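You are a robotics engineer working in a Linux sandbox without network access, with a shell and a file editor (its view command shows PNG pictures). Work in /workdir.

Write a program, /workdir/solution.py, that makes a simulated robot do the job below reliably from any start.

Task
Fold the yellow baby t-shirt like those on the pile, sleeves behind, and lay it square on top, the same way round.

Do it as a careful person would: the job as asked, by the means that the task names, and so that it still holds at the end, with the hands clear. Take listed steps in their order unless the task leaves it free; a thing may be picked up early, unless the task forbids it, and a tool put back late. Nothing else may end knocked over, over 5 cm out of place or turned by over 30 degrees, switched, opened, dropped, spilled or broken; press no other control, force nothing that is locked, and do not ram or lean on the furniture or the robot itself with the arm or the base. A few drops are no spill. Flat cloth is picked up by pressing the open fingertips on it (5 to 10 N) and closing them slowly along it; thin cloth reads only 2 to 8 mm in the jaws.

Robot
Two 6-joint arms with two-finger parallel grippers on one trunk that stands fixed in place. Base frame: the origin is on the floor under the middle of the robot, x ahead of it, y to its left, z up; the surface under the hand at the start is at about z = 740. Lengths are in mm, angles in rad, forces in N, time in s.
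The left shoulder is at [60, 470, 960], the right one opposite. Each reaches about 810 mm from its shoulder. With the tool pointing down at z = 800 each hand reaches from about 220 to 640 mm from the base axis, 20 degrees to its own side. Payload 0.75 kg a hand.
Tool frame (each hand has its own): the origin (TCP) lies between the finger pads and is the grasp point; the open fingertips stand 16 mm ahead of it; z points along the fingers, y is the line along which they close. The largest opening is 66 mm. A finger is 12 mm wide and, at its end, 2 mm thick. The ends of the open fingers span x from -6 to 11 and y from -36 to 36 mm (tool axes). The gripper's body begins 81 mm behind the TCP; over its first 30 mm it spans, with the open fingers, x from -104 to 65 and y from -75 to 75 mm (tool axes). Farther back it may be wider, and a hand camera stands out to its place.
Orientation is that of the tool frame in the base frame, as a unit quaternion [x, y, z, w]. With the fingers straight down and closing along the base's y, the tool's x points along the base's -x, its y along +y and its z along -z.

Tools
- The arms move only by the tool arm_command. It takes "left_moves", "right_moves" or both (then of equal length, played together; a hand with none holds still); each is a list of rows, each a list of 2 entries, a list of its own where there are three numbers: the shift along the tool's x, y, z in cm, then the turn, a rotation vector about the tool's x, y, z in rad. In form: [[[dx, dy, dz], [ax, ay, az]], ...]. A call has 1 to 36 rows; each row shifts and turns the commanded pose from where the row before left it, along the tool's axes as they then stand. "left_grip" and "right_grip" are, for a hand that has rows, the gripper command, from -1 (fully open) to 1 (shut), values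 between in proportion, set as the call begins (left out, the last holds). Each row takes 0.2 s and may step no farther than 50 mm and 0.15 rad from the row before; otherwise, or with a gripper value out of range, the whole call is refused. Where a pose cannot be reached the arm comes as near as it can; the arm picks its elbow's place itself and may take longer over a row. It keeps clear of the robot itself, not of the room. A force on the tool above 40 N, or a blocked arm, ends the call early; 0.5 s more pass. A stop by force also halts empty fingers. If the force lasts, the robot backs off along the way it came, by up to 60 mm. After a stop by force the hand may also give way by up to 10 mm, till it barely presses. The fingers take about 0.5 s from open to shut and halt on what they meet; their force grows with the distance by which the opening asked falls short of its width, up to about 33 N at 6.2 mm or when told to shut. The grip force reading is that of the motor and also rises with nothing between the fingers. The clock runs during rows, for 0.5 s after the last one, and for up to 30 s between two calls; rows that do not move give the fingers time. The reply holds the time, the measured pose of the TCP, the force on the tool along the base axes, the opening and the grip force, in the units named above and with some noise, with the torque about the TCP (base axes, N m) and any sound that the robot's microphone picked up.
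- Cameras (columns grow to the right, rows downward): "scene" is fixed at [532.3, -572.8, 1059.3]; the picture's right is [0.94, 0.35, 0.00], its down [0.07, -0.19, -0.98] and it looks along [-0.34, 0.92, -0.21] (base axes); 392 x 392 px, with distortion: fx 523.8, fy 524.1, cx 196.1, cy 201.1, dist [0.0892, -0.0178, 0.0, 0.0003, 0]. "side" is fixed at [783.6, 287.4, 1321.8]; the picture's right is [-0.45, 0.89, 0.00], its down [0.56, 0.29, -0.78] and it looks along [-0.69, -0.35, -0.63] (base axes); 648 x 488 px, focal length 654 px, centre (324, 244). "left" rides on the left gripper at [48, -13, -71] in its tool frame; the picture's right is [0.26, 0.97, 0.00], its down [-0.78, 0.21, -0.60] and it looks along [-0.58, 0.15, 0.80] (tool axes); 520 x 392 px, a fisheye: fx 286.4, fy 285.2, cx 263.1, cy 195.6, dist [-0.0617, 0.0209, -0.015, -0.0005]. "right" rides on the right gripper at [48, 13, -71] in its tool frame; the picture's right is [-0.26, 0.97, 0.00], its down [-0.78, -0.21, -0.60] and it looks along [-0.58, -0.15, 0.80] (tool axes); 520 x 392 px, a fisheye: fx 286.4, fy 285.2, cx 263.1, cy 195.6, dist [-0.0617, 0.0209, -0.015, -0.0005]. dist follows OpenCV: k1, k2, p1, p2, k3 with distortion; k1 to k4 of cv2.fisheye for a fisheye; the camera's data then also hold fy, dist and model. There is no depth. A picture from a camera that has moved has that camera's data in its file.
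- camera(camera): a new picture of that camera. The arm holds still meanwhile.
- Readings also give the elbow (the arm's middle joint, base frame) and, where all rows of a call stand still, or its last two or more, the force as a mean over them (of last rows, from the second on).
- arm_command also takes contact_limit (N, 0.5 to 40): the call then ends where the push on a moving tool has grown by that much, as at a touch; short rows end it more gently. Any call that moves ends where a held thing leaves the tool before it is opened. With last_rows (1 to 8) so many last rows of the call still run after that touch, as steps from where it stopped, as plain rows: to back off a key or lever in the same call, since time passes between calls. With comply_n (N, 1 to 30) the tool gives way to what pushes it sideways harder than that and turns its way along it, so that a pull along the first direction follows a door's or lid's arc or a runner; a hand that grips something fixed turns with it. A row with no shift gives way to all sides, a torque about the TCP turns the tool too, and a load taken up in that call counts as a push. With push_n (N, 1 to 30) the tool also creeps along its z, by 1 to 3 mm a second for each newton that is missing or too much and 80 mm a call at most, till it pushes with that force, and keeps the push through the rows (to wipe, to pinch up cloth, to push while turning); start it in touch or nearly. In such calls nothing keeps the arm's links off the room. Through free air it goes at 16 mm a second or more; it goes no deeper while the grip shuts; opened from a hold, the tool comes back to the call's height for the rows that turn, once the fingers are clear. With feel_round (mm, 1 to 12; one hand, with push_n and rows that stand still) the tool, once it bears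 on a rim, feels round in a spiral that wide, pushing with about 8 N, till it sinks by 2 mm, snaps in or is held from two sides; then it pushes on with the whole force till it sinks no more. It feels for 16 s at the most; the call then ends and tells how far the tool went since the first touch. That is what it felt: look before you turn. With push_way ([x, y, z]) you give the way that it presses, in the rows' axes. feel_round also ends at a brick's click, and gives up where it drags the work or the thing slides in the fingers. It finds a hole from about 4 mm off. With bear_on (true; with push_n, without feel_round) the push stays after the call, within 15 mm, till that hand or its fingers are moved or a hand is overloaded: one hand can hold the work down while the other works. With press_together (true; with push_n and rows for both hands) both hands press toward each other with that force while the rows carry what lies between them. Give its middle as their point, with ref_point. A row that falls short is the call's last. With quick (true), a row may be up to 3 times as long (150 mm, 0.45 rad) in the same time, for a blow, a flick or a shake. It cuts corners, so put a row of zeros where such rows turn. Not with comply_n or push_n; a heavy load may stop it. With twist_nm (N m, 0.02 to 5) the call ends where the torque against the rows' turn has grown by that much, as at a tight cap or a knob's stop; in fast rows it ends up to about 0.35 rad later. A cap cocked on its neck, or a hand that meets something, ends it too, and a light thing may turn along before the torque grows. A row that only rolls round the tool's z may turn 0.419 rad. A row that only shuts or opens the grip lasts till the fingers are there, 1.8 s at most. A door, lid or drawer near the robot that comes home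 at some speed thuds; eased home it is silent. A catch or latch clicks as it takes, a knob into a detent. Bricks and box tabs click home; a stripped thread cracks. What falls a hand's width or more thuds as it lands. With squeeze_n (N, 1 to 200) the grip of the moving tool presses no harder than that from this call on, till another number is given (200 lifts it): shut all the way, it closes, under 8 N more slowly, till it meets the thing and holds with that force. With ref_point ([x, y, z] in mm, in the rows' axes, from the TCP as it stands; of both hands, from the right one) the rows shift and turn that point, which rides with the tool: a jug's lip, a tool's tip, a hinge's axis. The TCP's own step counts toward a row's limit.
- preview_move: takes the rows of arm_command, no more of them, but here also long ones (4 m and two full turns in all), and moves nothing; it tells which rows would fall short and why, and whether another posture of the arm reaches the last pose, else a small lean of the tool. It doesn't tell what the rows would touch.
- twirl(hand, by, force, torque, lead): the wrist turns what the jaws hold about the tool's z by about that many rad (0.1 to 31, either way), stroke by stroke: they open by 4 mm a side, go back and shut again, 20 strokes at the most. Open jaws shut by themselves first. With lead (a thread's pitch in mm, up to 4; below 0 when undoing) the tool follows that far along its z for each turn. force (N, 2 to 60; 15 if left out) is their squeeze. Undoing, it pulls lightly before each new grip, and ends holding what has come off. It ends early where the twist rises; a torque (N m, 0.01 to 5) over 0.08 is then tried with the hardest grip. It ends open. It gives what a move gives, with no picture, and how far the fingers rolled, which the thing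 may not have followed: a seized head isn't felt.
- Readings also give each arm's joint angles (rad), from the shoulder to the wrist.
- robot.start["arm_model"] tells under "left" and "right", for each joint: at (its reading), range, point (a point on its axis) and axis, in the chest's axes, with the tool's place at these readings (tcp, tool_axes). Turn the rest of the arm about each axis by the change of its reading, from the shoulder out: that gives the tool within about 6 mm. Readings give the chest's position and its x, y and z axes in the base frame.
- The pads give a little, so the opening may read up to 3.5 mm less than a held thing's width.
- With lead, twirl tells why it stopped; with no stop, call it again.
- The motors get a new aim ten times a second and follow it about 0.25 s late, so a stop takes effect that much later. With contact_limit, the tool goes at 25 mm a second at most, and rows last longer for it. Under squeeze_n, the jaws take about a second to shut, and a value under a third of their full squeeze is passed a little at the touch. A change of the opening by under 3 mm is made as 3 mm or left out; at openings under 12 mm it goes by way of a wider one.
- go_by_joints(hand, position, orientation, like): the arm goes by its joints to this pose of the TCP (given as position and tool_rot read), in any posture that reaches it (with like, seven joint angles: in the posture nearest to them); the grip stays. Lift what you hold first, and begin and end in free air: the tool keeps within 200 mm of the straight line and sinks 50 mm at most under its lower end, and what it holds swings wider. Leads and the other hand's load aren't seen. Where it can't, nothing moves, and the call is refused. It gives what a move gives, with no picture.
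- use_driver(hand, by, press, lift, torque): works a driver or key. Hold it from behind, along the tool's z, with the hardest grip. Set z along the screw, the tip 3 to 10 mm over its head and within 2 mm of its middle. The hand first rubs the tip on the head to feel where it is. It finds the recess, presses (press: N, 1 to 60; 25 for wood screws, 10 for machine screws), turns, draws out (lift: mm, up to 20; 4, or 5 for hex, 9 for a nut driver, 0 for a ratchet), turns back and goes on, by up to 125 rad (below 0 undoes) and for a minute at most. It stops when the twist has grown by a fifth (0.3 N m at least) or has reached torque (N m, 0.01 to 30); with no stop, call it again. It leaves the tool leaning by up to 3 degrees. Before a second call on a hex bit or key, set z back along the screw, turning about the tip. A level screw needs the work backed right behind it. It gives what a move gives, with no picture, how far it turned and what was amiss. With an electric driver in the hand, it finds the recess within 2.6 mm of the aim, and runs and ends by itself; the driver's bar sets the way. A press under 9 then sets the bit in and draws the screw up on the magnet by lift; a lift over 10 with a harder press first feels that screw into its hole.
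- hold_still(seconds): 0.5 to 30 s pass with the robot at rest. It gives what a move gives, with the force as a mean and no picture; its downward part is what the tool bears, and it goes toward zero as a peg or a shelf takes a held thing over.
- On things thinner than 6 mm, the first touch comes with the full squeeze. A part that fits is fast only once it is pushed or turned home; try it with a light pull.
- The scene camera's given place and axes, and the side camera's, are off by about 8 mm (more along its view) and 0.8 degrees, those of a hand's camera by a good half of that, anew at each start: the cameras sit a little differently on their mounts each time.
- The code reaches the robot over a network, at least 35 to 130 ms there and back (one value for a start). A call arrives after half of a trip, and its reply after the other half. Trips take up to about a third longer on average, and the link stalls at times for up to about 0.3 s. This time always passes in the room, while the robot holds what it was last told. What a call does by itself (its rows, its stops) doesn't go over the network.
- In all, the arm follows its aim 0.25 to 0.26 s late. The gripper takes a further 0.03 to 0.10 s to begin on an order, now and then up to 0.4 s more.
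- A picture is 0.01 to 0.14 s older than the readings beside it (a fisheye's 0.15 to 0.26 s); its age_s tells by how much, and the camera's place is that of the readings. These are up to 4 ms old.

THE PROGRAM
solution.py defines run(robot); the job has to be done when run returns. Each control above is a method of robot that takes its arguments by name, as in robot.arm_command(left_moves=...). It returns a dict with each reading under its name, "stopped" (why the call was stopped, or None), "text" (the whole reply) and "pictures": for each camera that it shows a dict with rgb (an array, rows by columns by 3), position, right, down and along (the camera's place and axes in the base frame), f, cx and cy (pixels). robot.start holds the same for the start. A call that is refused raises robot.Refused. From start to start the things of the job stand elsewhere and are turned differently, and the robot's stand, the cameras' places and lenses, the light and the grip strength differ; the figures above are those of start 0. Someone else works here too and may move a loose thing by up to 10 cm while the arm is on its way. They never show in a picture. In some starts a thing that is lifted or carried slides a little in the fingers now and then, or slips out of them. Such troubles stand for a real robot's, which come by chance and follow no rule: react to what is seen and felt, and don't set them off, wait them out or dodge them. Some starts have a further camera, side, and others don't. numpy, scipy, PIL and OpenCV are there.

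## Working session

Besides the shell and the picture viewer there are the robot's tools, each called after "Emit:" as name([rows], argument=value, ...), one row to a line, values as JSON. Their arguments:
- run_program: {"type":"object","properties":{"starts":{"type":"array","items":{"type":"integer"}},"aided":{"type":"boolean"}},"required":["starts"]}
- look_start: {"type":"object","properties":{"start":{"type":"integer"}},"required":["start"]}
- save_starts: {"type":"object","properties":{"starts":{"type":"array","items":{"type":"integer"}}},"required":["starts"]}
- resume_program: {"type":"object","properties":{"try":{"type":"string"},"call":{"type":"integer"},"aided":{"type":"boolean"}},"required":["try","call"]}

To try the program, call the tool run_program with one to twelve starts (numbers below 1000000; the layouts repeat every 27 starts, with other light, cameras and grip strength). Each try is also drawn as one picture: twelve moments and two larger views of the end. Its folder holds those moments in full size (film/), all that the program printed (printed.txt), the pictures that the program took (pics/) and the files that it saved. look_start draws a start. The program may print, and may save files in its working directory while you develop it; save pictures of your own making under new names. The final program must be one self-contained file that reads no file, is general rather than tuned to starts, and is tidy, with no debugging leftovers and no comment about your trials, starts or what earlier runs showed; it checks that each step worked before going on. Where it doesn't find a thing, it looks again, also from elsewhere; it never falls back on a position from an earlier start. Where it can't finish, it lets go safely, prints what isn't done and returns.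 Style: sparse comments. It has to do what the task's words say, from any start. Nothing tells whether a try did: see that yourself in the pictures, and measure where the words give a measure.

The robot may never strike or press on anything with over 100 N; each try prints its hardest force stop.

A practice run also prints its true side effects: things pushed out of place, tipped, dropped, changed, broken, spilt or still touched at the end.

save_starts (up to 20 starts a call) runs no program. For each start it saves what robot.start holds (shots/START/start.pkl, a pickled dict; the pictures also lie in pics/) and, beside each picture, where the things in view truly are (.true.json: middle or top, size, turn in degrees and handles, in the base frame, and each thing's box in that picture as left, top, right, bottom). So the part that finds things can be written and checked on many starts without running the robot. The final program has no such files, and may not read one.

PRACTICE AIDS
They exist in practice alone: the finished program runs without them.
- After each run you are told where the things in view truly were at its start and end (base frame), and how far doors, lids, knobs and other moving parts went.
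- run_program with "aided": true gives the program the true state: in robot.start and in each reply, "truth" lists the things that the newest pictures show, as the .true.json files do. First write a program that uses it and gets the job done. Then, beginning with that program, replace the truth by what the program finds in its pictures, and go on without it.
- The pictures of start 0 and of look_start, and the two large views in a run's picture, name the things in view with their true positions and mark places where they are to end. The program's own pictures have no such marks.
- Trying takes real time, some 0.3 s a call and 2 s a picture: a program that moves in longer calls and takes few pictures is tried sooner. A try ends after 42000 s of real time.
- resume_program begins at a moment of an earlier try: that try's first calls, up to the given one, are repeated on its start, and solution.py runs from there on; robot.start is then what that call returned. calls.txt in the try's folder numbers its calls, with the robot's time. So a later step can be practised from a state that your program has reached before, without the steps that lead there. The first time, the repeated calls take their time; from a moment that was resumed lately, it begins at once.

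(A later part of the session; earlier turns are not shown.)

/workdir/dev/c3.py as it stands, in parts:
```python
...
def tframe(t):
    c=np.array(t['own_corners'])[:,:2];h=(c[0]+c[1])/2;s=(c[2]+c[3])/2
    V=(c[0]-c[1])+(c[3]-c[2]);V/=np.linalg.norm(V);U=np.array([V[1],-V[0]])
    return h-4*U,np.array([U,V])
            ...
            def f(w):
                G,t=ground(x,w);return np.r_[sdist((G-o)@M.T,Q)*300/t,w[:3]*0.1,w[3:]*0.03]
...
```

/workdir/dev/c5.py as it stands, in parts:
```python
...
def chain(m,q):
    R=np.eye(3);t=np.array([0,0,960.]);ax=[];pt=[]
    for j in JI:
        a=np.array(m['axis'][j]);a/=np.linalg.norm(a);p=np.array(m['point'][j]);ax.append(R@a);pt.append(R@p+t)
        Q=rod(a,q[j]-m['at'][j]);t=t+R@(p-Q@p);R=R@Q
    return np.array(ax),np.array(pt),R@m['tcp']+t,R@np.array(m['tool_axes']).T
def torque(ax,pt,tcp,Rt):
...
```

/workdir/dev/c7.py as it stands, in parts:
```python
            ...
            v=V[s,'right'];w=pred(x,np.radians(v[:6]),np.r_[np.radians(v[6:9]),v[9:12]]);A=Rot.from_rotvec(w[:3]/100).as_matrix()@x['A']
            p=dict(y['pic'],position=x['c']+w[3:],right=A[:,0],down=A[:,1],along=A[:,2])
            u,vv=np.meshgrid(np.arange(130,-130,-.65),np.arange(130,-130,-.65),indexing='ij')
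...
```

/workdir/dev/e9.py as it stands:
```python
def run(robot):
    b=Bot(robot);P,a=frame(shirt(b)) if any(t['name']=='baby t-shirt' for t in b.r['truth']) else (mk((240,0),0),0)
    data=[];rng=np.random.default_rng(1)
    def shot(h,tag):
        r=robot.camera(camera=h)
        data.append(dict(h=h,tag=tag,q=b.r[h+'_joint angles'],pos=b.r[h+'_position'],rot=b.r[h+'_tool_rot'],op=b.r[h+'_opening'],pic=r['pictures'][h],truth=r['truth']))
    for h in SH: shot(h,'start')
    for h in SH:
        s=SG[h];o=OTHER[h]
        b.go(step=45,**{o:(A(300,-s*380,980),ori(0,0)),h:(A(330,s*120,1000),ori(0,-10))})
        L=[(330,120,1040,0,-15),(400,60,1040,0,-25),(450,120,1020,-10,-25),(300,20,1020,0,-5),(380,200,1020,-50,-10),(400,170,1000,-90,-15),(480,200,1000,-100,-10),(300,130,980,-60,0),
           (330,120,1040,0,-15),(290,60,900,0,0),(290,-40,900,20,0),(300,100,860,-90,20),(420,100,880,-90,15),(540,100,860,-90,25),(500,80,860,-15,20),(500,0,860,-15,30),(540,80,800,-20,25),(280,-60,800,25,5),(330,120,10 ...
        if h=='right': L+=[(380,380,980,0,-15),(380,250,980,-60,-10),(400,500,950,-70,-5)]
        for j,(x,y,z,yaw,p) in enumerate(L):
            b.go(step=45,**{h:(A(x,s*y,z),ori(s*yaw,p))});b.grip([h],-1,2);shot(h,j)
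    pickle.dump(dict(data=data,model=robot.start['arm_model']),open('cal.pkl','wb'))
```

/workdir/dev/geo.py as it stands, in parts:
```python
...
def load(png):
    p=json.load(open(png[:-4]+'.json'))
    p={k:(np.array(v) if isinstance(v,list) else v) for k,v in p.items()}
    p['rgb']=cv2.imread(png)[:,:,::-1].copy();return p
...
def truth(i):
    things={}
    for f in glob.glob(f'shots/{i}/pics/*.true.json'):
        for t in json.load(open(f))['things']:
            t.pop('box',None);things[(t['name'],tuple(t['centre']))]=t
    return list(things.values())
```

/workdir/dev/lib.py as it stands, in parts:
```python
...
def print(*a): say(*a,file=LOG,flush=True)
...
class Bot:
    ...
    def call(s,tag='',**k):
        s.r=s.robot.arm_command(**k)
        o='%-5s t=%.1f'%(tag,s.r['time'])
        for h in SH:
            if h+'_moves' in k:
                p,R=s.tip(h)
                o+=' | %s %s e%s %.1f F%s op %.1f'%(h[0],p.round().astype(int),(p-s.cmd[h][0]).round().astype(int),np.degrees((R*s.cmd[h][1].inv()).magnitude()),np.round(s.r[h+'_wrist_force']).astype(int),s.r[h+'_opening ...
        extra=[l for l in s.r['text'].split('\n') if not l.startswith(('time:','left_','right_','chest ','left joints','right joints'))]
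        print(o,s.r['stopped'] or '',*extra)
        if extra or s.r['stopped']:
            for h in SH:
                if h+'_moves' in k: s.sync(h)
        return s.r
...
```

View /workdir/dev/v.png

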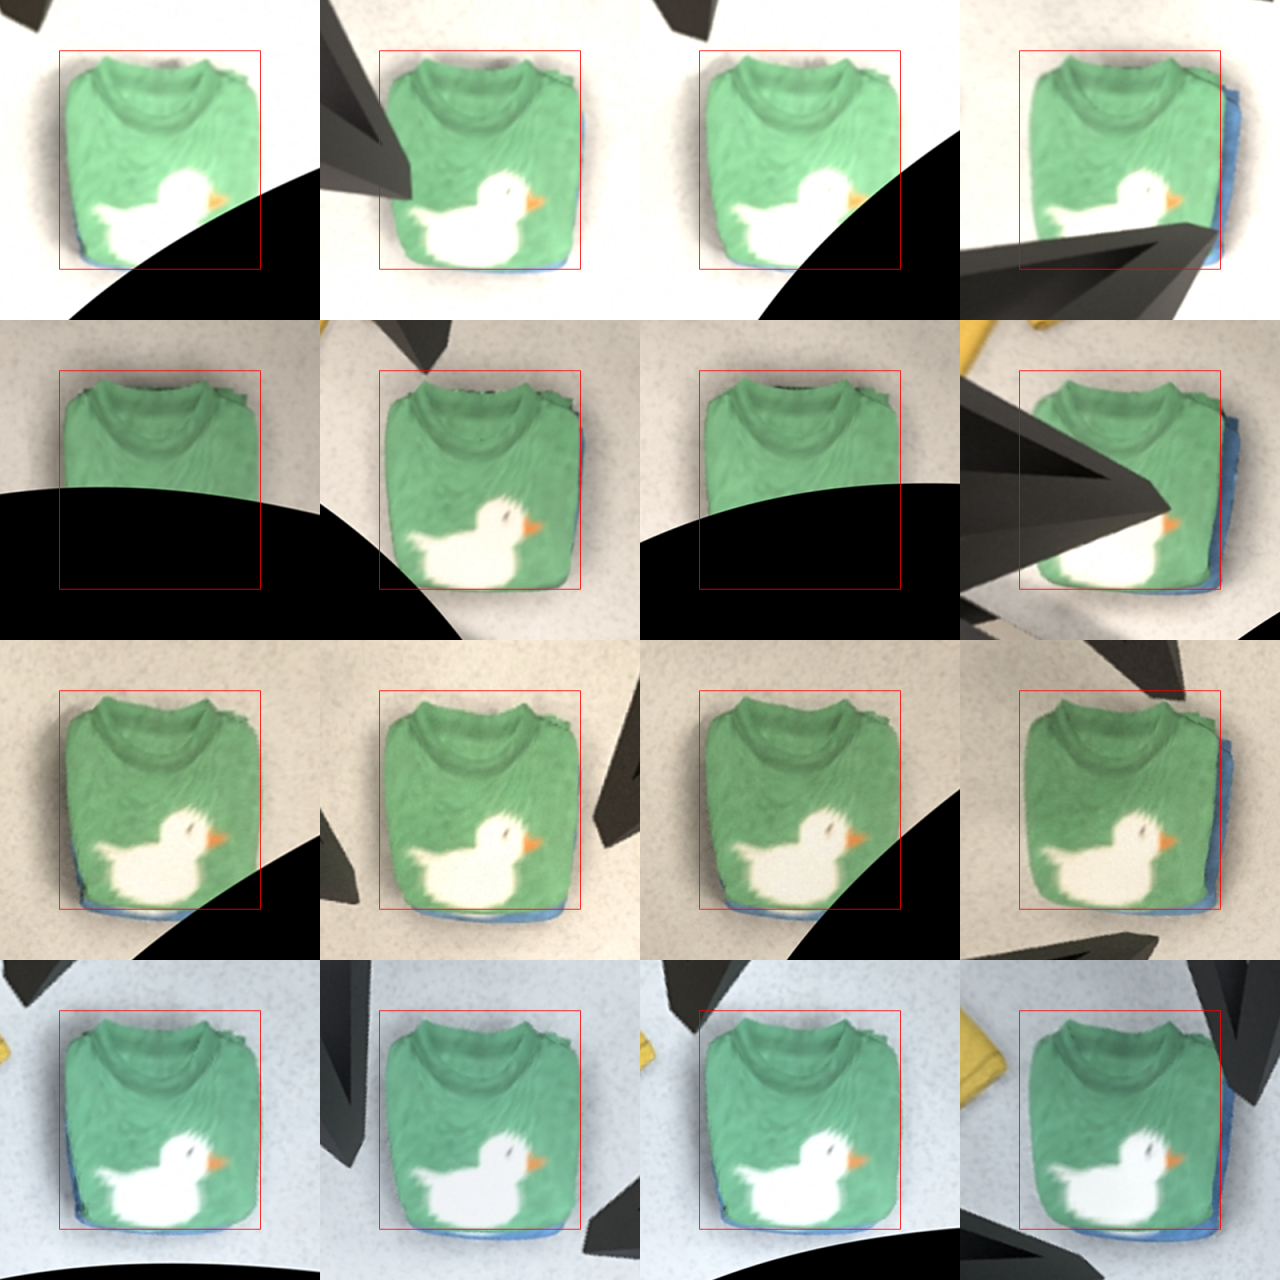

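```bash
cd /workdir; cut -c1-200 runs/013_start281/log.txt | head -75; cat runs/0*/log.txt | grep -o 'op [0-9.]* [A-Za-z].*' | sed 's/op [0-9.]* //; s/[-0-9.]\+/N/g' | sort | uniq -c | sort -rn | head -20
```

```text
go    t=2.4 | l [255 -57 822] e[2 1 0] 0.6 F[-3  9  0] op 40.0 | r [536 -66 822] e[-2 -1  0] 1.1 F[-6 -5  1] op 40.0 
go    t=3.5 | l [256 -62 756] e[ 4 -4  4] 0.6 F[0 0 2] op 40.0 | r [540 -63 757] e[2 2 5] 0.7 F[-1  0  1] op 40.0 
fix   t=4.3 | l [254 -54 746] e[ 6  0 -6] 0.8 F[ 4 -7 -2] op 40.0 | r [536 -66 750] e[ 0  1 -2] 0.8 F[4 3 1] op 40.0 
push  t=6.4 | l [255 -58 742] e[  7  -4 -10] 1.1 F[ 1 -1 11] op 39.0 | r [540 -62 748] e[ 4  5 -4] 1.0 F[-5 -6  9] op 39.8 
grip  t=12.0 | l [255 -58 741] e[  8  -4 -11] 1.5 F[1 0 6] op 3.8 | r [539 -59 748] e[ 3  8 -4] 1.3 F[-3  0  6] op 3.4 
lift  t=14.3 | l [257  47 851] e[ 2  0 -6] 0.9 F[ 3 -6 -2] op 3.8 | r [537  41 873] e[ -4   2 -19] 2.3 F[ 3  6 -2] op 3.4 
lay   t=17.7 | l [ 302 -102  747] e[1 2 1] 0.8 F[-3  9  2] op 3.8 | r [ 583 -104  749] e[-3  8  3] 0.8 F[-9 -6  4] op 3.4 
grip  t=18.6 | l [ 303 -103  746] e[2 1 0] 0.8 F[-4 10  2] op 29.8 | r [ 586 -107  749] e[-1  4  3] 0.6 F[-7 -6  4] op 29.4 
up    t=19.8 | l [ 301 -115  796] e[  0   4 -16] 1.7 F[ 4 -9 -3] op 29.8 | r [ 586 -124  799] e[ -1   2 -13] 1.2 F[ 8  7 -3] op 29.3 
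go    t=22.8 | l [327 330 982] e[-3  0  2] 0.5 F[ 4 -2  1] op 65.8 | r [ 334 -326  978] e[ 4  4 -2] 0.7 F[3 2 1] op 65.9 
{'own_corners': [[271.0, 69.0, 742.0], [308.0, -136.0, 745.0], [539.0, -11.0, 741.0], [531.0, 163.0, 742.0]], 'neck': [618.0, -38.0, 742.0], 'top_z': 769.0}
go    t=26.4 | l [576  45 823] e[-5  3  1] 1.0 F[-7  7  1] op 39.8 | r [300  16 824] e[ 3 -4  2] 0.4 F[-3 -8  0] op 40.0 
go    t=27.6 | l [580  43 755] e[-2  1  3] 0.2 F[-4  4  2] op 39.8 | r [304  23 758] e[7 3 6] 0.7 F[0 0 2] op 40.0 
fix   t=28.4 | l [580  42 753] e[-4  1  1] 0.6 F[-7  5  3] op 39.8 | r [297  17 748] e[ 7  0 -4] 0.5 F[ 2  5 -1] op 40.0 
push  t=30.5 | l [587  36 746] e[ 3 -5 -6] 0.6 F[-7  6  7] op 39.8 | r [297  21 745] e[ 7  4 -7] 1.2 F[ 1  2 11] op 39.7 
grip  t=36.0 | l [588  36 745] e[ 4 -5 -7] 1.0 F[-1  0  4] op 3.0 | r [296  23 745] e[ 6  6 -7] 1.8 F[ 3  5 10] op 4.2 
lift  t=38.5 | l [589 -63 882] e[ -1  -1 -10] 1.1 F[ 0 -1  0] op 2.9 | r [304 -85 852] e[-1 -1 -5] 0.3 F[ 3  6 -2] op 4.0 
lay   t=41.7 | l [580  51 752] e[-1 -7  5] 0.3 F[-5  4  2] op 2.9 | r [299  31 749] e[ 4 -4  2] 0.2 F[-3 -7  3] op 4.0 
grip  t=42.6 | l [580  52 749] e[-1 -5  2] 0.4 F[-9  8  2] op 29.9 | r [299  31 749] e[ 4 -4  2] 0.2 F[-2 -5  2] op 30.1 
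up    t=43.8 | l [577  69 797] e[ -3  -4 -15] 1.2 F[ 5 -6 -3] op 29.9 | r [296  42 796] e[  2  -8 -16] 1.6 F[ 0  0 -3] op 30.1 
go    t=46.3 | l [333 328 979] e[ 3 -2 -1] 0.3 F[ 4 -2  1] op 65.9 | r [ 330 -329  975] e[ 0  1 -5] 0.7 F[3 3 1] op 65.9 
{'own_corners': [[289.0, -17.0, 742.0], [303.0, -128.0, 744.0], [537.0, -5.0, 741.0], [562.0, -45.0, 747.0]], 'neck': [611.0, -27.0, 742.0], 'top_z': 766.0}
go    t=49.0 | l [339   3 826] e[1 3 0] 0.5 F[-1  2  1] op 42.9 | r [ 345 -123  826] e[-2 -3  0] 0.6 F[-5 -2  1] op 43.0 
go    t=50.3 | l [342  -2 762] e[ 5 -1  6] 0.8 F[ 1 -1  2] op 42.9 | r [ 349 -119  761] e[2 2 5] 0.9 F[0 0 3] op 43.0 
fix   t=51.0 | l [338   0 757] e[ 5 -1  1] 0.6 F[ 2 -3  0] op 42.9 | r [ 348 -119  759] e[3 3 3] 1.0 F[2 1 2] op 43.0 
push  t=53.2 | l [339  -3 743] e[  6  -4 -13] 1.5 F[-4  6 10] op 42.9 | r [ 349 -119  746] e[  4   3 -10] 1.5 F[-5 -8 15] op 41.4 
grip  t=54.9 | l [339  -6 743] e[  6  -6 -13] 1.5 F[-2  2  8] op 4.8 | r [ 351 -120  745] e[  7   2 -11] 1.7 F[-1 -5 11] op 0.0 
grip  t=56.9 | r [ 350 -118  746] e[ 5  3 11] 1.7 F[-1 -1  1] op 50.6 
go    t=57.7 | r [ 345 -121  760] e[ 1  1 -5] 0.2 F[ 4  4 -4] op 50.6 
go    t=58.4 | r [ 347 -120  755] e[2 2 5] 0.9 F[1 0 2] op 50.6 
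push  t=60.6 | r [ 347 -120  746] e[ 3  2 -5] 1.1 F[-4 -3 11] op 49.6 
grip  t=61.7 | r [ 350 -120  745] e[ 5  2 -5] 1.3 F[ 0 -2  5] op 0.0 
grip  t=63.7 | r [ 348 -119  746] e[ 4  3 11] 1.3 F[-2  0  1] op 51.5 
go    t=64.5 | r [ 345 -121  764] e[ 1  0 -2] 0.3 F[ 3  3 -3] op 51.5 
go    t=65.2 | r [ 348 -120  759] e[3 2 9] 0.9 F[1 0 2] op 51.5 
push  t=67.3 | r [ 348 -120  745] e[ 3  2 -5] 1.2 F[-4 -5 12] op 50.2 
grip  t=68.3 | r [ 351 -121  746] e[ 7  1 -5] 1.4 F[ 0 -2  6] op 0.0 
grip  t=69.9 | r [ 349 -120  746] e[ 5  2 10] 1.1 F[-2 -2  0] op 51.5 
go    t=70.6 | r [ 347 -122  764] e[ 3  0 -1] 0.3 F[ 2  2 -2] op 51.5 
go    t=71.4 | r [ 349 -121  758] e[5 1 8] 0.7 F[0 0 2] op 51.5 
push  t=73.5 | r [ 350 -120  746] e[ 5  2 -5] 1.1 F[-4 -5 12] op 50.4 
grip  t=74.7 | r [ 353 -121  746] e[ 8  1 -5] 1.3 F[-1 -3  5] op 0.0 
lift  t=76.9 | l [400   5 825] e[-3  1 -7] 0.6 F[-3  3  0] op 3.7 | r [ 410 -115  835] e[-2  0  3] 0.5 F[-5 -4  1] op 0.0 
lay   t=79.1 | l [332  -5 756] e[ 6 -4  4] 0.9 F[1 0 3] op 3.7 | r [ 340 -119  760] e[5 2 8] 0.9 F[1 1 2] op 0.0 
grip  t=80.1 | l [331  -6 755] e[ 5 -4  3] 0.8 F[ 1 -1  2] op 32.6 | r [ 340 -119  760] e[6 2 8] 0.9 F[1 1 1] op 33.0 
up    t=81.2 | l [318  -2 809] e[  2   1 -13] 1.0 F[ 2 -4 -3] op 32.6 | r [ 328 -121  819] e[ 3  1 -3] 0.3 F[ 3  3 -2] op 33.0 
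go    t=83.8 | l [326 327 972] e[-4 -3 -8] 0.6 F[ 0 -1 -2] op 65.8 | r [ 328 -331  975] e[-2 -1 -5] 1.2 F[-1  0 -3] op 65.9 
{'own_corners': [[365.0, 5.0, 744.0], [296.0, -45.0, 745.0], [518.0, -1.0, 741.0], [545.0, -39.0, 747.0]], 'neck': [592.0, -16.0, 742.0], 'top_z': 780.0}
go    t=86.5 | l [452   8 824] e[ 1  0 -2] 0.4 F[-6  6  1] op 59.7 | r [ 458 -114  830] e[-2 -3  4] 0.8 F[-4 -4  2] op 59.0 
go    t=87.6 | l [454   5 759] e[ 4 -3  3] 0.5 F[ 0 -1  2] op 59.7 | r [ 462 -111  762] e[3 1 6] 0.7 F[ 1 -1  2] op 59.0 
fix   t=88.4 | l [449  10 750] e[ 3 -1 -6] 0.4 F[ 4 -3  0] op 59.7 | r [ 461 -111  760] e[4 1 4] 0.7 F[2 1 2] op 59.0 
push  t=90.5 | l [452   7 743] e[  6  -4 -13] 1.2 F[-5  5  9] op 59.7 | r [ 462 -111  746] e[  5   2 -10] 1.0 F[-7 -6 12] op 57.8 
grip  t=96.1 | l [454   5 743] e[  8  -6 -13] 1.7 F[0 0 7] op 8.3 | r [ 466 -110  746] e[ 10   2 -10] 1.8 F[-1 -2  8] op 6.7 
lift  t=98.7 | l [340   0 829] e[  2   1 -13] 0.8 F[ 4 -6 -2] op 7.7 | r [ 350 -122  836] e[ 3 -2 -6] 0.4 F[ 4  3 -2] op 3.0 
lay   t=101.5 | l [241 -11 762] e[ 6 -2  5] 0.9 F[0 0 3] op 7.7 | r [ 250 -126  761] e[6 2 4] 1.2 F[ 1 -1  2] op 3.0  left hand out of reach, approached as far as the arm can: row 11 (row 11: the arm 
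grip  t=102.5 | l [241 -10 760] e[ 0  1 -2] 0.5 F[-1  0  2] op 32.6 | r [ 250 -126  761] e[0 0 0] 0.0 F[0 0 2] op 33.0 
up    t=103.8 | l [228  17 810] e[ -5   1 -12] 1.3 F[ 2 -6 -2] op 32.6 | r [ 241 -154  814] e[-5 -1 -8] 1.3 F[ 1  3 -4] op 33.0 
go    t=106.1 | l [326 328 972] e[-4 -2 -8] 1.4 F[ 0 -1 -4] op 65.6 | r [ 325 -328  972] e[-5  2 -8] 1.9 F[ 0  0 -2] op 65.9 
{'own_corners': [[313.0, 19.0, 755.0], [256.0, -54.0, 742.0], [321.0, -38.0, 759.0], [327.0, -54.0, 758.0]], 'neck': [360.0, -39.0, 742.0], 'top_z': 783.0}
      1 stopped in row N (right hand): the force on the tool passed its limit at N N (the readings are from after the stop); the commanded pose is now the measured one stops so far: N, the hardest at N N stopped in row N (right hand): the force on the tool passed its limit at N N (the readings are from after the stop); the commanded pose is now the measured one
      1 stopped in row N (left hand): the held thing left the tool; the commanded pose is now the measured one stopped in row N (left hand): the held thing left the tool; the commanded pose is now the measured one
```

```bash
cd /workdir; cat > dev/lay.py <<'E'
import sys;sys.path.insert(0,'dev')
from geo import *
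def layout(i):
    T=truth(i);t=[t for t in T if t['name']=='baby t-shirt'][0]
    c=np.array(t['own_corners'])[:,:2];h=(c[0]+c[1])/2;V=(c[0]-c[1])+(c[3]-c[2]);V/=np.linalg.norm(V);U=np.array([V[1],-V[0]])
    p=sorted([t for t in T if t['name'].startswith('folded')],key=lambda t:-t['centre'][2])
    return h-4*U,U,V,p,T
if __name__=='__main__':
  for i in range(27):
    o,U,V,p,T=layout(i);P=lambda u,v:o+u*U+v*V;r=lambda q,s:int(np.hypot(q[0]-60,q[1]-470*s))
    print(i,o.round().astype(int),int(round(np.degrees(np.arctan2(U[1],U[0])))),'shL',P(312,80).round().astype(int),r(P(312,80),1),'shR',P(312,-80).round().astype(int),r(P(312,-80),-1),'pile',p[0]['centre'][:2],p[0]['yaw']+90,r(p[0]['centre'],-1),[(t['name'][:5],t['centre'][:2]) for t in T if 'wipe' in t['name']])
E
python3 dev/lay.py
```

```text
0 [276  64] 1 shL [585 152] 614 shR [589  -8] 702 pile [339.0, -351.0] 36.0 303 []
1 [196   5] 9 shL [492 132] 548 shR [516 -26] 636 pile [438.0, -334.0] -5.0 401 []
2 [223 -39] -1 shL [535  37] 642 shR [ 534 -123] 587 pile [337.0, -366.0] 29.0 295 []
3 [247 -45] -4 shL [563  16] 677 shR [ 554 -144] 591 pile [326.0, -397.0] 10.0 275 []
4 [255  42] -3 shL [570 108] 625 shR [563 -52] 654 pile [477.0, -348.0] 18.0 434 []
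5 [263 -52] 0 shL [574  30] 676 shR [ 575 -130] 616 pile [443.0, -514.0] 24.0 385 []
6 [289 -69] 10 shL [583  62] 663 shR [610 -96] 664 pile [422.0, -416.0] -4.0 366 []
7 [206  68] 0 shL [518 146] 560 shR [517 -14] 645 pile [324.0, -273.0] -24.0 329 []
8 [207  -8] 6 shL [509 103] 580 shR [525 -57] 622 pile [449.0, -419.0] -16.0 392 []
9 [211 -41] 11 shL [501 100] 575 shR [533 -57] 627 pile [401.0, -439.0] -32.0 342 []
10 [ 249 -145] 11 shL [540  -8] 677 shR [ 570 -165] 594 pile [438.0, -453.0] 11.0 378 []
11 [228  19] -1 shL [542  91] 612 shR [538 -69] 624 pile [405.0, -369.0] -7.0 359 [('pack ', [730.0, 430.0])]
12 [268  97] -10 shL [589 122] 633 shR [561 -36] 662 pile [463.0, -338.0] -2.0 424 []
13 [260 -31] 6 shL [561  83] 633 shR [578 -76] 650 pile [467.0, -398.0] -10.0 413 []
14 [200 -56] -8 shL [520 -23] 673 shR [ 497 -181] 523 pile [456.0, -505.0] -29.0 397 []
15 [258  88] -14 shL [580  90] 644 shR [541 -65] 628 pile [381.0, -260.0] -19.0 383 [('pack ', [780.0, 430.0])]
16 [ 241 -105] 19 shL [510  72] 600 shR [562 -80] 635 pile [421.0, -414.0] -21.0 365 []
17 [211 -98] 1 shL [520 -10] 665 shR [ 524 -170] 552 pile [390.0, -401.0] 39.0 337 [('pack ', [730.0, 330.0])]
18 [228 -31] 16 shL [505 133] 558 shR [550 -21] 664 pile [462.0, -306.0] 24.0 434 []
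19 [ 312 -108] 4 shL [617  -5] 732 shR [ 629 -165] 645 pile [460.0, -364.0] -19.0 413 []
20 [ 279 -140] 17 shL [554  27] 663 shR [ 601 -126] 641 pile [518.0, -491.0] 3.0 458 []
21 [283 116] 2 shL [591 209] 591 shR [597  49] 746 pile [386.0, -266.0] 41.0 384 []
22 [196 103] 7 shL [496 217] 504 shR [515  58] 697 pile [322.0, -308.0] 15.0 308 []
23 [294 116] -1 shL [607 191] 614 shR [605  31] 740 pile [417.0, -300.0] 18.0 395 []
24 [ 282 -141] 26 shL [528  68] 616 shR [598 -76] 666 pile [344.0, -444.0] -6.0 285 []
25 [266 -91] 10 shL [560  41] 658 shR [ 587 -116] 634 pile [324.0, -404.0] -10.0 272 []
26 [218 -52] 2 shL [527  39] 635 shR [ 532 -121] 586 pile [470.0, -391.0] 20.0 417 []
```

```bash
mkdir -p /workdir/src; cd /workdir; cat > src/a_core.py <<'E'
"""Folds the baby t-shirt with its sleeves behind and lays it on the pile."""
import cv2
import numpy as np
from scipy.spatial.transform import Rotation as Rot

TABLE = 740.0
HANDS = ("left", "right")
SIDE = {"left": 1, "right": -1}
TIP = np.array([0, 0, 16.0])
UP = np.array([0, 0, 1.0])
STILL = [[0, 0, 0], [0, 0, 0]]
WRIST_REACH = 572.0


class Unfinished(Exception):
    pass


class Frame:
    """A place on the table: u runs from hem to collar, v to the left, z up."""

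    def __init__(self, x, y, heading):
        self.origin = np.array([x, y], float)
        self.heading = float(heading)
        c, s = np.cos(np.radians(heading)), np.sin(np.radians(heading))
        self.axes = np.array([[c, s], [-s, c]])

    def __call__(self, u, v, z=0.0):
        return np.append(self.origin + np.array([u, v]) @ self.axes, TABLE + z)

    def local(self, points):
        return (np.asarray(points)[..., :2] - self.origin) @ self.axes.T

    def moved(self, u, v, turn=0.0):
        return Frame(*self(u, v)[:2], self.heading + turn)

    def toward(self, other, share):
        return Frame(*(self.origin + share * (other.origin - self.origin)),
                     self.heading + share * wrap(other.heading - self.heading))

    def apart(self, other):
        return np.linalg.norm(self.origin - other.origin), abs(wrap(self.heading - other.heading))


def wrap(degrees):
    return (degrees + 180) % 360 - 180


def pointing(yaw=0.0, pitch=0.0, roll=0.0):
    """Fingers down, closing across yaw; pitch tips them forward, roll to the left."""
    return Rot.from_euler("ZYX", [yaw, -pitch, roll], degrees=True) * Rot.from_quat([0, 1, 0, 0])


# ---------------------------------------------------------------- arms

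class Arm:
    """Kinematics of one arm, with the errors of its joint readings and camera mount."""

    def __init__(self, hand, start):
        model, chest = start["arm_model"][hand], np.array(start["chest position"])
        self.used = [j for j, axis in enumerate(model["axis"]) if any(axis)]
        axes = np.array(model["axis"])[self.used]
        self.axes = axes / np.linalg.norm(axes, axis=1, keepdims=True)
        self.points = np.array(model["point"])[self.used] + chest
        self.zero = np.array(model["at"])[self.used]
        self.tool = Rot.from_matrix(np.array(model["tool_axes"]).T).as_matrix()
        self.fingertips = model["tcp"] + chest + self.tool @ TIP
        self.shoulder = self.points[1]
        self.wrist_length = np.linalg.norm(self.fingertips - self.points[4])
        self.error = np.zeros(12)

    @property
    def offset(self):
        return self.error[:6]

    def chain(self, q):
        """Fingertip place, tool axes, and each joint's axis and point."""
        turn, shift, axes, points = np.eye(3), np.zeros(3), [], []
        steps = Rot.from_rotvec(self.axes * (q - self.zero)[:, None]).as_matrix()
        for axis, point, step in zip(self.axes, self.points, steps):
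            axes.append(turn @ axis)
            points.append(turn @ point + shift)
            shift = shift + turn @ (point - step @ point)
            turn = turn @ step
        return turn @ self.fingertips + shift, turn @ self.tool, np.array(axes), np.array(points)

    def pose(self, q):
        place, tool = self.chain(q)[:2]
        return place, Rot.from_matrix(tool)

    def solve(self, place, rot, q):
        for _ in range(30):
            at, tool, axes, points = self.chain(q)
            miss = np.r_[place - at, 200 * Rot.from_matrix(rot.as_matrix() @ tool.T).as_rotvec()]
            if np.abs(miss).max() < 0.05:
                break
            jac = np.c_[np.cross(axes, at - points), 200 * axes].T
            step = np.linalg.solve(jac.T @ jac + 25 * np.eye(6), jac.T @ miss)
            q = q + step / max(1, np.abs(step).max() / 0.3)
        return q

    def radius(self, place):
        return np.linalg.norm((place - self.shoulder)[:2])

    def leaned(self, place, rot):
        """The pose with the least lean of the tool that the arm can reach."""
        out = (place - self.shoulder) / self.radius(place)
        leans = Rot.from_rotvec(np.radians(np.arange(0, 70, 0.2))[:, None] * [out[1], -out[0], 0]) * rot
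        wrists = place - leans.apply([0, 0, self.wrist_length]) - self.shoulder
        spans = np.linalg.norm(wrists, axis=1)
        best = int(np.argmax(spans <= max(WRIST_REACH, spans.min())))
        return place - wrists[best] * max(0, 1 - WRIST_REACH / spans[best]), leans[best]


class Hands:
    """Moves both fingertips through poses given in true coordinates."""

    def __init__(self, robot):
        self.robot, self.now = robot, robot.start
        self.arms = {h: Arm(h, robot.start) for h in HANDS}
        self.sent = {h: self.joints(h) for h in HANDS}

    def joints(self, hand):
        return np.array(self.now[hand + "_joint angles"])[self.arms[hand].used]

    def tip(self, hand):
        return self.arms[hand].pose(self.joints(hand) + self.arms[hand].offset)

    def aim(self, hand):
        return self.arms[hand].pose(self.sent[hand] + self.arms[hand].offset)

    def opening(self, hand):
        return self.now[hand + "_opening"]

    def command(self, rows, opening=None, **options):
        for hand in rows:
            options[hand + "_moves"] = rows[hand]
            if opening is not None:
                options[hand + "_grip"] = float(np.clip(1 - opening / 33, -1, 1))
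        self.now = self.robot.arm_command(**options)
        for hand in rows:
            if self.now["stopped"] or hand + " hand out of reach" in self.now["text"]:
                self.sent[hand] = self.joints(hand)
        return not self.now["stopped"]

    def line(self, hand, q, start, goal, count):
        """Joint readings and rows along a straight line; None if a row is too long."""
        arm, turn = self.arms[hand], (start[1].inv() * goal[1]).as_rotvec()
        joints, rows, (place, rot) = [], [], arm.pose(q)
        for share in np.arange(1, count + 1) / count:
            pose = arm.leaned(start[0] + share * (goal[0] - start[0]), start[1] * Rot.from_rotvec(share * turn))
            q = arm.solve(*pose, q + arm.offset) - arm.offset
            next_place, next_rot = arm.pose(q)
            shift = rot.inv().apply(next_place - next_rot.apply(TIP) - place) + TIP
            twist = (rot.inv() * next_rot).as_rotvec()
            if np.linalg.norm(shift) > 49 or np.linalg.norm(twist) > 0.145:
                return None
            joints.append(q)
            rows.append([(shift / 10).tolist(), twist.tolist()])
            place, rot = next_place, next_rot
        return joints, rows

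    def go(self, *stops, step=45, opening=None):
        """Each stop maps hands to poses. False if the robot stopped on the way."""
        last = {h: self.aim(h) for h in stops[0]}
        joints, rows = {h: [self.sent[h]] for h in last}, {h: [] for h in last}
        for stop in stops:
            count = max(int(np.linalg.norm(stop[h][0] - last[h][0]) / step) for h in stop) + 1
            while True:
                lines = {h: self.line(h, joints[h][-1], last[h], stop[h], count) for h in stop}
                if all(lines.values()):
                    break
                count += 1 + count // 6
                if count > 100:
                    raise Unfinished("a move is out of the arms' reach")
            for h in stop:
                joints[h] += lines[h][0]
                rows[h] += lines[h][1]
            last = stop
        for first in range(0, len(next(iter(rows.values()))), 36):
            for h in rows:
                self.sent[h] = joints[h][:first + 37][-1]
            if not self.command({h: rows[h][first:first + 36] for h in rows}, opening):
                return False
        return True

    def settle(self, poses):
        """Takes out the level error that the soft joints leave."""
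        for hand in poses:
            arm, (place, rot) = self.arms[hand], self.aim(hand)
            place[:2] = self.tip(hand)[0][:2]
            self.sent[hand] = arm.solve(place, rot, self.sent[hand] + arm.offset) - arm.offset
        self.go(poses)

    def grip(self, hands, opening):
        self.command({h: [STILL] for h in hands}, opening)

    def press(self, hands, force):
        way = np.mean([self.aim(h)[1].inv().apply(-UP) for h in hands], axis=0)
        for count in (8, 4, 4, 4):
            self.command({h: [STILL] * count for h in hands}, push_n=force, push_way=way.tolist())
            if all(self.now[h + "_wrist_force"][2] > 0.75 * force for h in hands):
                break
        for hand in hands:
            arm, (place, rot) = self.arms[hand], self.aim(hand)
            place[2] = self.tip(hand)[0][2] - 12
            self.sent[hand] = arm.solve(place, rot, self.sent[hand] + arm.offset) - arm.offset

    def rise(self, hands, height, opening=None):
        self.go({h: (self.aim(h)[0] * [1, 1, 0] + UP * (TABLE + height), self.aim(h)[1]) for h in hands},
                opening=opening)

    def shoot(self, hands=HANDS):
        return [Shot(self.arms[h], self.joints(h), self.robot.camera(camera=h)["pictures"][h]) for h in hands]


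# ---------------------------------------------------------------- seeing

def mirrored(half):
    half = np.array(half, float)
    return np.vstack([half[:-1], half[::-1] * [1, -1]])


# Outlines in mm: the open shirt from the middle of its hem, a folded one from its centre.
SHIRT = mirrored([(0, 0), (0, 135), (208, 135.5), (192, 173), (266, 218), (300, 166), (327, 115),
                  (341, 81), (349, 62), (362, 47), (352, 25), (349, 0)])


class Shot:
    """A hand camera's picture, sorted into yellow cloth, green cloth and bare table."""

    def __init__(self, arm, q, picture):
        self.arm, self.q, self.picture = arm, q, picture
        image = cv2.GaussianBlur(picture["rgb"].astype("f4"), (0, 0), 0.7) + 1
        high = image.max(2)
        grey = (image.min(2) > 0.6 * high) & (high > 0.45 * np.percentile(high, 90))
        if np.sum(grey & (high < 252)) > 2000:
            grey &= high < 252
        r, g, b = np.moveaxis(image / (np.median(image[grey], axis=0) if grey.any() else 200), 2, 0)
        self.light = np.maximum(np.maximum(r, g), b).astype("f4")
        self.tint = {"yellow": ((np.minimum(r, 1.15 * g) - b) / self.light).astype("f4"),
                     "green": (1.8 * np.minimum(g - r, 1.5 * (g - b)) / self.light).astype("f4")}
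        box = np.ones((3, 3), "u1")
        dark = cv2.morphologyEx((self.light < 0.36).astype("u1"), cv2.MORPH_OPEN, box)
        self.hidden = cv2.dilate(dark, box, iterations=3) > 0
        self.hidden[:3] = self.hidden[-3:] = self.hidden[:, :3] = self.hidden[:, -3:] = True
        self.cloth = {name: cv2.morphologyEx(((tint > 0.3) & (self.light > 0.36)).astype("u1"), cv2.MORPH_OPEN, box)
                      for name, tint in self.tint.items()}
        angle = np.linspace(0, 1.15, 200)
        self.lens = angle, angle * np.polyval(np.r_[picture["dist"][::-1], 1], angle ** 2)

    def camera(self):
        """True place and axes of the camera."""
        read_place, read_tool = self.arm.chain(self.q)[:2]
        place, tool = self.arm.chain(self.q + self.arm.offset)[:2]
        turn = tool @ read_tool.T
        axes = turn @ np.array([self.picture[k] for k in ("right", "down", "along")]).T
        place = place + turn @ (self.picture["position"] - read_place) + axes @ self.arm.error[9:]
        return place, axes @ Rot.from_rotvec(self.arm.error[6:9]).as_matrix()

    def sample(self, layer, points, outside=0):
        place, axes = self.camera()
        x, y, z = np.moveaxis((points - place) @ axes, -1, 0)
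        radius = np.hypot(x, y) + 1e-9
        scale = np.interp(np.arctan2(radius, z), *self.lens, right=99) / radius
        p = self.picture
        return cv2.remap(layer, (p["cx"] + p["f"] * scale * x).astype("f4"), (p["cy"] + p["fy"] * scale * y).astype("f4"),
                         cv2.INTER_LINEAR, borderValue=outside)

    def rim(self, colour):
        """Rays, in camera axes, through the cloth's edge where it borders on something bright."""
        loops = cv2.findContours(self.cloth[colour], cv2.RETR_EXTERNAL, cv2.CHAIN_APPROX_NONE)[0]
        spots = np.vstack([c[:, 0] for c in loops if cv2.contourArea(c) > 900] + [np.zeros((0, 2), int)])
        spots = spots[~self.hidden[spots[:, 1], spots[:, 0]]][::4]
        if not len(spots):
            return np.zeros((0, 3))
        tint = self.tint[colour]
        inward = np.stack([cv2.Sobel(tint, -1, *d, ksize=5)[spots[:, 1], spots[:, 0]] for d in ((1, 0), (0, 1))], 1)
        inward /= np.linalg.norm(inward, axis=1, keepdims=True) + 1e-9

        def across(layer, offsets):
            at = (spots[:, None] + inward[:, None] * np.array(offsets)[:, None]).astype("f4")
            return cv2.remap(layer, at[..., 0], at[..., 1], cv2.INTER_LINEAR)

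        rise = np.clip(np.diff(across(tint, np.linspace(-3, 3, 13))), 0, None) ** 2
        edge = spots + inward * (rise @ np.linspace(-2.75, 2.75, 12) / (rise.sum(1) + 1e-9))[:, None]
        edge = edge[across(self.light, [-3, -5]).min(1) > 0.6 * across(self.light, [4, 6]).mean(1)]
        p = self.picture
        flat = (edge - [p["cx"], p["cy"]]) / [p["f"], p["fy"]]
        radius = np.linalg.norm(flat, axis=1) + 1e-9
        angle = np.interp(radius, *self.lens[::-1])
        return np.c_[flat * (np.sin(angle) / radius)[:, None], np.cos(angle)]

    def ground(self, rays, height):
        """Where the rays meet a level plane, and how far that is from the camera."""
        place, axes = self.camera()
        rays = rays @ axes.T
        rays = rays[rays[:, 2] < -0.25]
        distance = (TABLE + height - place[2]) / rays[:, 2]
        return place + rays * distance[:, None], distance


def nearest(points, outline):
    """For each point its offset from the outline, and the outline's normal there."""
    edges = np.diff(outline, axis=0)
    offsets = points[:, None] - outline[:-1]
    offsets -= np.clip((offsets * edges).sum(2) / (edges * edges).sum(1), 0, 1)[..., None] * edges
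    best = (offsets ** 2).sum(2).argmin(1)
    normals = edges[best][:, ::-1] * [-1, 1]
    return offsets[np.arange(len(points)), best], normals / np.linalg.norm(normals, axis=1, keepdims=True)


def top_view(shots, colour, frame, height, u, v):
    """Over a grid in the frame: how many shots see that cloth, and how many something else."""
    grid = np.stack(np.meshgrid(u, v, indexing="ij"), -1) @ frame.axes + frame.origin
    grid = np.dstack([grid, np.full(grid.shape[:2], TABLE + height)])
    cloth = sum(s.sample(s.cloth[colour] * ~s.hidden, grid) for s in shots)
    other = sum(s.sample(((s.cloth[colour] == 0) & ~s.hidden & (s.light > 0.5)).astype("u1"), grid) for s in shots)
    return cloth, other


def search(shots, colour, outline, height, headings):
    """The rough place of an outline anywhere on the table, or None."""
    cell, size = 6, int(np.abs(outline).max() / 6) + 6
    x, y = np.arange(0, 900, cell), np.arange(-750, 600, cell)
    cloth, other = top_view(shots, colour, Frame(0, 0, 0), height, x, y)
    votes = np.pad((cloth / (cloth + other + 1e-6) - 0.4 * other / (cloth + other + 1e-6)).astype("f4"), size)
    best, found = 0.3, None
    for heading in headings:
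        shape = np.zeros((2 * size + 1,) * 2, "f4")
        cv2.fillPoly(shape, [np.int32(np.round(outline @ Frame(0, 0, heading).axes / cell))[:, ::-1] + size], 1)
        _, score, _, (j, i) = cv2.minMaxLoc(cv2.matchTemplate(votes, shape / shape.sum(), cv2.TM_CCORR))
        if score > best:
            best, found = score, Frame(x[i], y[j], heading)
    return found


def match(shots, colour, outline, height, frame, keep=lambda uv: np.ones(len(uv), bool)):
    """Fits an outline to the edges seen. Gives its frame and the share of edge that agrees."""
    points = np.vstack([s.ground(s.rim(colour), height)[0] for s in shots])
    for scale in (25, 18, 12, 8, 6, 4, 4):
        uv = frame.local(points)
        uv = uv[keep(uv)]
        if len(uv) < 15:
            return frame, 0.0
        offsets, normals = nearest(uv, outline)
        weights = 1 / (1 + (offsets ** 2).sum(1) / scale ** 2) ** 2
        jac = np.c_[normals, np.radians(uv[:, 0] * normals[:, 1] - uv[:, 1] * normals[:, 0])]
        frame = frame.moved(*np.linalg.solve(jac.T @ (jac * weights[:, None]) + np.diag([0.5, 0.5, 3]),
                                             jac.T @ (weights * (offsets * normals).sum(1))))
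    return frame, float(np.mean(np.linalg.norm(offsets, axis=1) < 6))


def calibrate(arms, shots, frame):
    """Fits both arms' errors and the open shirt's frame to its outline in all shots."""
    spread = np.r_[np.radians([1.2, 1.2, 1.5, 3, 2.5, 3, 0.4, 0.4, 0.4]), 3, 3, 6]
    rims = [s.rim("yellow") for s in shots]
    for arm in arms:
        arm.error = np.zeros(12)
    for scale in (50, 40, 30, 25, 20, 15, 12, 9, 7, 5, 4, 3, 3):
        normal, slope, agree = np.zeros((27, 27)), np.zeros(27), []
        for shot, rays in zip(shots, rims):
            arm, first = shot.arm, 12 * arms.index(shot.arm)
            own = slice(first, first + 12)
            place, axes = shot.camera()
            tip, _, joint_axes, joint_points = arm.chain(shot.q + arm.offset)
            points, distance = shot.ground(rays, 2)
            offsets, normals = nearest(frame.local(points), SHIRT)
            level, sight = normals @ frame.axes, points - place
            push = np.c_[level, -(level * sight[:, :2]).sum(1) / sight[:, 2]]
            arm_of = points[:, :2] - frame.origin
            jac = np.zeros((len(points), 27))
            jac[:, own] = np.c_[np.einsum("njk,nk->nj", np.cross(joint_axes, points[:, None] - joint_points), push),
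                                np.cross(sight, push) @ axes, push @ axes]
            jac[:, 24:] = -np.c_[normals, np.radians(arm_of[:, 0] * level[:, 1] - arm_of[:, 1] * level[:, 0])]
            misfit = np.linalg.norm(offsets, axis=1) * 350 / distance
            weights = 0.3 / scale * (350 / distance) ** 2 / (1 + (misfit / scale) ** 2) ** 2
            normal += jac.T @ (jac * weights[:, None])
            slope += jac.T @ (weights * (offsets * normals).sum(1))
            # The fingertips themselves lie within some millimetres of their reading.
            tip_jac = np.c_[np.cross(joint_axes, tip - joint_points).T, np.zeros((3, 6))]
            prior = (tip_jac.T @ tip_jac / 4.0 ** 2 + np.diag(spread ** -2)) * 2 / len(shots)
            normal[own, own] += prior
            slope[own] += prior @ arm.error
            if len(points) > 40:
                agree.append(np.mean(misfit < 4))
        step = -np.linalg.solve(normal + 1e-6 * np.eye(27), slope)
        for i, arm in enumerate(arms):
            arm.error = arm.error + step[12 * i:12 * i + 12]
        frame = frame.moved(*step[24:])
    return frame, min(agree) if len(agree) >= 4 else 0.0
E
cat > dev/t1.py <<'E'
import sys,pickle,time;sys.path[:0]=['src','dev']
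from a_core import *
from c3 import tframe
np.set_printoptions(precision=1,suppress=True,linewidth=200)
V=pickle.load(open('dev/cal3.pkl','rb'));sets=eval(sys.argv[1]);out={k:[] for k in sets}
for s in (281,335,470,200,2,4,13,26):
    d=pickle.load(open(f'runs/014_start{s}/cal.pkl','rb'));st={'arm_model':d['model'],'chest position':[0,0,960.]}
    arms={h:Arm(h,st) for h in HANDS};t=[t for x in d['data'] for t in x['truth'] if t['name']=='baby t-shirt'][0];o,M=tframe(t);T=Frame(*o,np.degrees(np.arctan2(M[0,1],M[0,0])))
    S={(x['h'],x['tag']):Shot(arms[x['h']],np.array(x['q'])[arms[x['h']].used],x['pic']) for x in d['data']}
    for tags in sets:
        for a in arms.values(): a.error=np.zeros(12)
        shots=[S[h,k] for k in tags for h in HANDS];t0=time.time()
        f0=search(shots,'yellow',SHIRT,2,range(-60,61,6));f,ok=calibrate(list(arms.values()),shots,f0);dt=time.time()-t0
        E=[];O=[]
        for h in HANDS:
            a=arms[h]
            for k in (11,16,17):
                q=S[h,k].q;p,R=a.pose(q+a.offset);p2,R2=a.pose(q+np.radians(V[s,h][:6]));E.append(np.r_[f.local(p)-T.local(p2),p[2]-p2[2]]);O.append(np.degrees((R.inv()*R2).magnitude()))
        M=[]
        for h in HANDS:
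            for k in (0,1,4,8,18,9):
                g,o2=match([S[h,k]],'yellow',SHIRT,2,f);M.append(np.linalg.norm(g(170,0)-f(170,0)))
        print(s,tags,'ok %.2f'%ok,'dt %.1f'%dt,T.local(f(170,0))-[170,0],'%.1f'%(f.heading-T.heading),'tip',np.abs(E).max(0),'rot %.1f'%max(O),'view %.1f %.1f'%(np.mean(M),max(M)))
E
python3 dev/t1.py "[(0,5),(0,5,12),(0,5,9),(0,5,9,12)]"
```

```text
281 (0, 5) ok 0.84 dt 0.1 [4.9 0.7] 0.2 tip [5.8 5.  2.9] rot 1.0 view 1.7 6.0
281 (0, 5, 12) ok 0.84 dt 0.1 [ 4.7 -0.1] -0.5 tip [1.6 3.  3.9] rot 0.5 view 1.2 4.9
281 (0, 5, 9) ok 0.83 dt 0.1 [ 2.3 -1.3] 0.7 tip [4.7 2.5 3.1] rot 1.1 view 1.3 7.4
281 (0, 5, 9, 12) ok 0.83 dt 0.1 [ 4.5 -5.3] -0.5 tip [3.6 3.2 4.1] rot 0.6 view 0.9 3.8
335 (0, 5) ok 0.88 dt 0.1 [5.7 0.2] -1.8 tip [8.2 6.5 3. ] rot 2.1 view 2.2 10.2
335 (0, 5, 12) ok 0.88 dt 0.1 [5.5 0.5] -0.5 tip [2.8 3.  3.7] rot 0.5 view 1.2 3.8
335 (0, 5, 9) ok 0.82 dt 0.1 [ 4.7 -3.3] -0.1 tip [5.6 1.5 3. ] rot 0.4 view 1.0 4.2
335 (0, 5, 9, 12) ok 0.82 dt 0.1 [ 6.6 -5.3] -0.8 tip [6.1 4.1 3.8] rot 0.9 view 0.8 2.9
470 (0, 5) ok 0.88 dt 0.1 [ 5.7 -0.7] 0.1 tip [5.5 2.3 2.6] rot 0.7 view 1.4 5.3
470 (0, 5, 12) ok 0.88 dt 0.1 [ 6.4 -0.7] -0.6 tip [4.1 2.9 3.9] rot 0.7 view 1.2 4.0
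470 (0, 5, 9) ok 0.87 dt 0.1 [ 5.5 -2. ] 0.4 tip [6.5 2.2 2.1] rot 0.9 view 1.4 6.5
470 (0, 5, 9, 12) ok 0.87 dt 0.1 [ 7.5 -5.2] -0.7 tip [6.1 3.8 3.8] rot 0.9 view 1.0 3.2
200 (0, 5) ok 0.87 dt 0.1 [6.1 0.5] -0.5 tip [6.9 4.5 2.6] rot 0.9 view 1.6 6.8
200 (0, 5, 12) ok 0.87 dt 0.1 [ 4.5 -0.6] -0.5 tip [1.8 2.7 4.2] rot 0.6 view 1.2 4.7
200 (0, 5, 9) ok 0.87 dt 0.1 [ 4.5 -2.3] 0.1 tip [4.6 1.6 2.7] rot 0.7 view 1.1 5.0
200 (0, 5, 9, 12) ok 0.87 dt 0.1 [ 6.  -5.5] -0.6 tip [4.4 3.7 4.2] rot 0.6 view 1.0 3.8
2 (0, 5) ok 0.84 dt 0.1 [-3.1  0.9] 0.5 tip [2.5 4.7 3.8] rot 0.9 view 1.6 7.3
2 (0, 5, 12) ok 0.84 dt 0.1 [-3.3  1.4] 0.1 tip [2.3 2.  4. ] rot 0.6 view 1.2 5.0
2 (0, 5, 9) ok 0.84 dt 0.1 [-4.9  2.1] 0.0 tip [2.3 5.1 2.5] rot 0.5 view 1.1 3.8
2 (0, 5, 9, 12) ok 0.84 dt 0.1 [-3.4  4. ] 0.2 tip [2.8 4.9 2.7] rot 0.5 view 1.2 3.8
4 (0, 5) ok 0.81 dt 0.1 [ 6.6 -1.9] -0.9 tip [4.7 6.7 4.5] rot 1.5 view 1.7 8.2
4 (0, 5, 12) ok 0.81 dt 0.1 [ 5.3 -2.6] -0.2 tip [2.5 3.8 5. ] rot 0.6 view 1.0 4.1
4 (0, 5, 9) ok 0.81 dt 0.1 [ 4.9 -3.7] -0.4 tip [1.4 4.1 3.2] rot 0.6 view 1.1 5.1
4 (0, 5, 9, 12) ok 0.81 dt 0.1 [ 5.2 -2.6] 0.1 tip [2.4 2.8 3.3] rot 0.3 view 0.9 3.9
13 (0, 5) ok 0.85 dt 0.1 [7.6 1.8] 0.2 tip [4.1 4.4 1.8] rot 0.7 view 1.3 4.9
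13 (0, 5, 12) ok 0.85 dt 0.1 [7.7 2.7] 0.3 tip [2.3 3.5 3.9] rot 0.5 view 1.0 4.6
13 (0, 5, 9) ok 0.85 dt 0.1 [6.3 2.2] -0.2 tip [3.2 2.1 2.2] rot 0.5 view 1.0 3.3
13 (0, 5, 9, 12) ok 0.85 dt 0.1 [8.6 3.7] 0.1 tip [3.3 4.4 3.5] rot 0.4 view 0.9 3.6
26 (0, 5) ok 0.86 dt 0.1 [2.2 1.5] -0.2 tip [7.  5.3 1.8] rot 0.8 view 1.8 6.4
26 (0, 5, 12) ok 0.86 dt 0.1 [2.7 0.8] 0.3 tip [2.1 1.1 3.6] rot 0.5 view 1.2 4.2
26 (0, 5, 9) ok 0.86 dt 0.1 [0.1 0.5] -0.1 tip [3.9 4.2 1.8] rot 0.5 view 1.2 3.7
26 (0, 5, 9, 12) ok 0.86 dt 0.1 [2.9 1.4] 0.2 tip [3.4 3.2 2.7] rot 0.5 view 1.2 2.9
```

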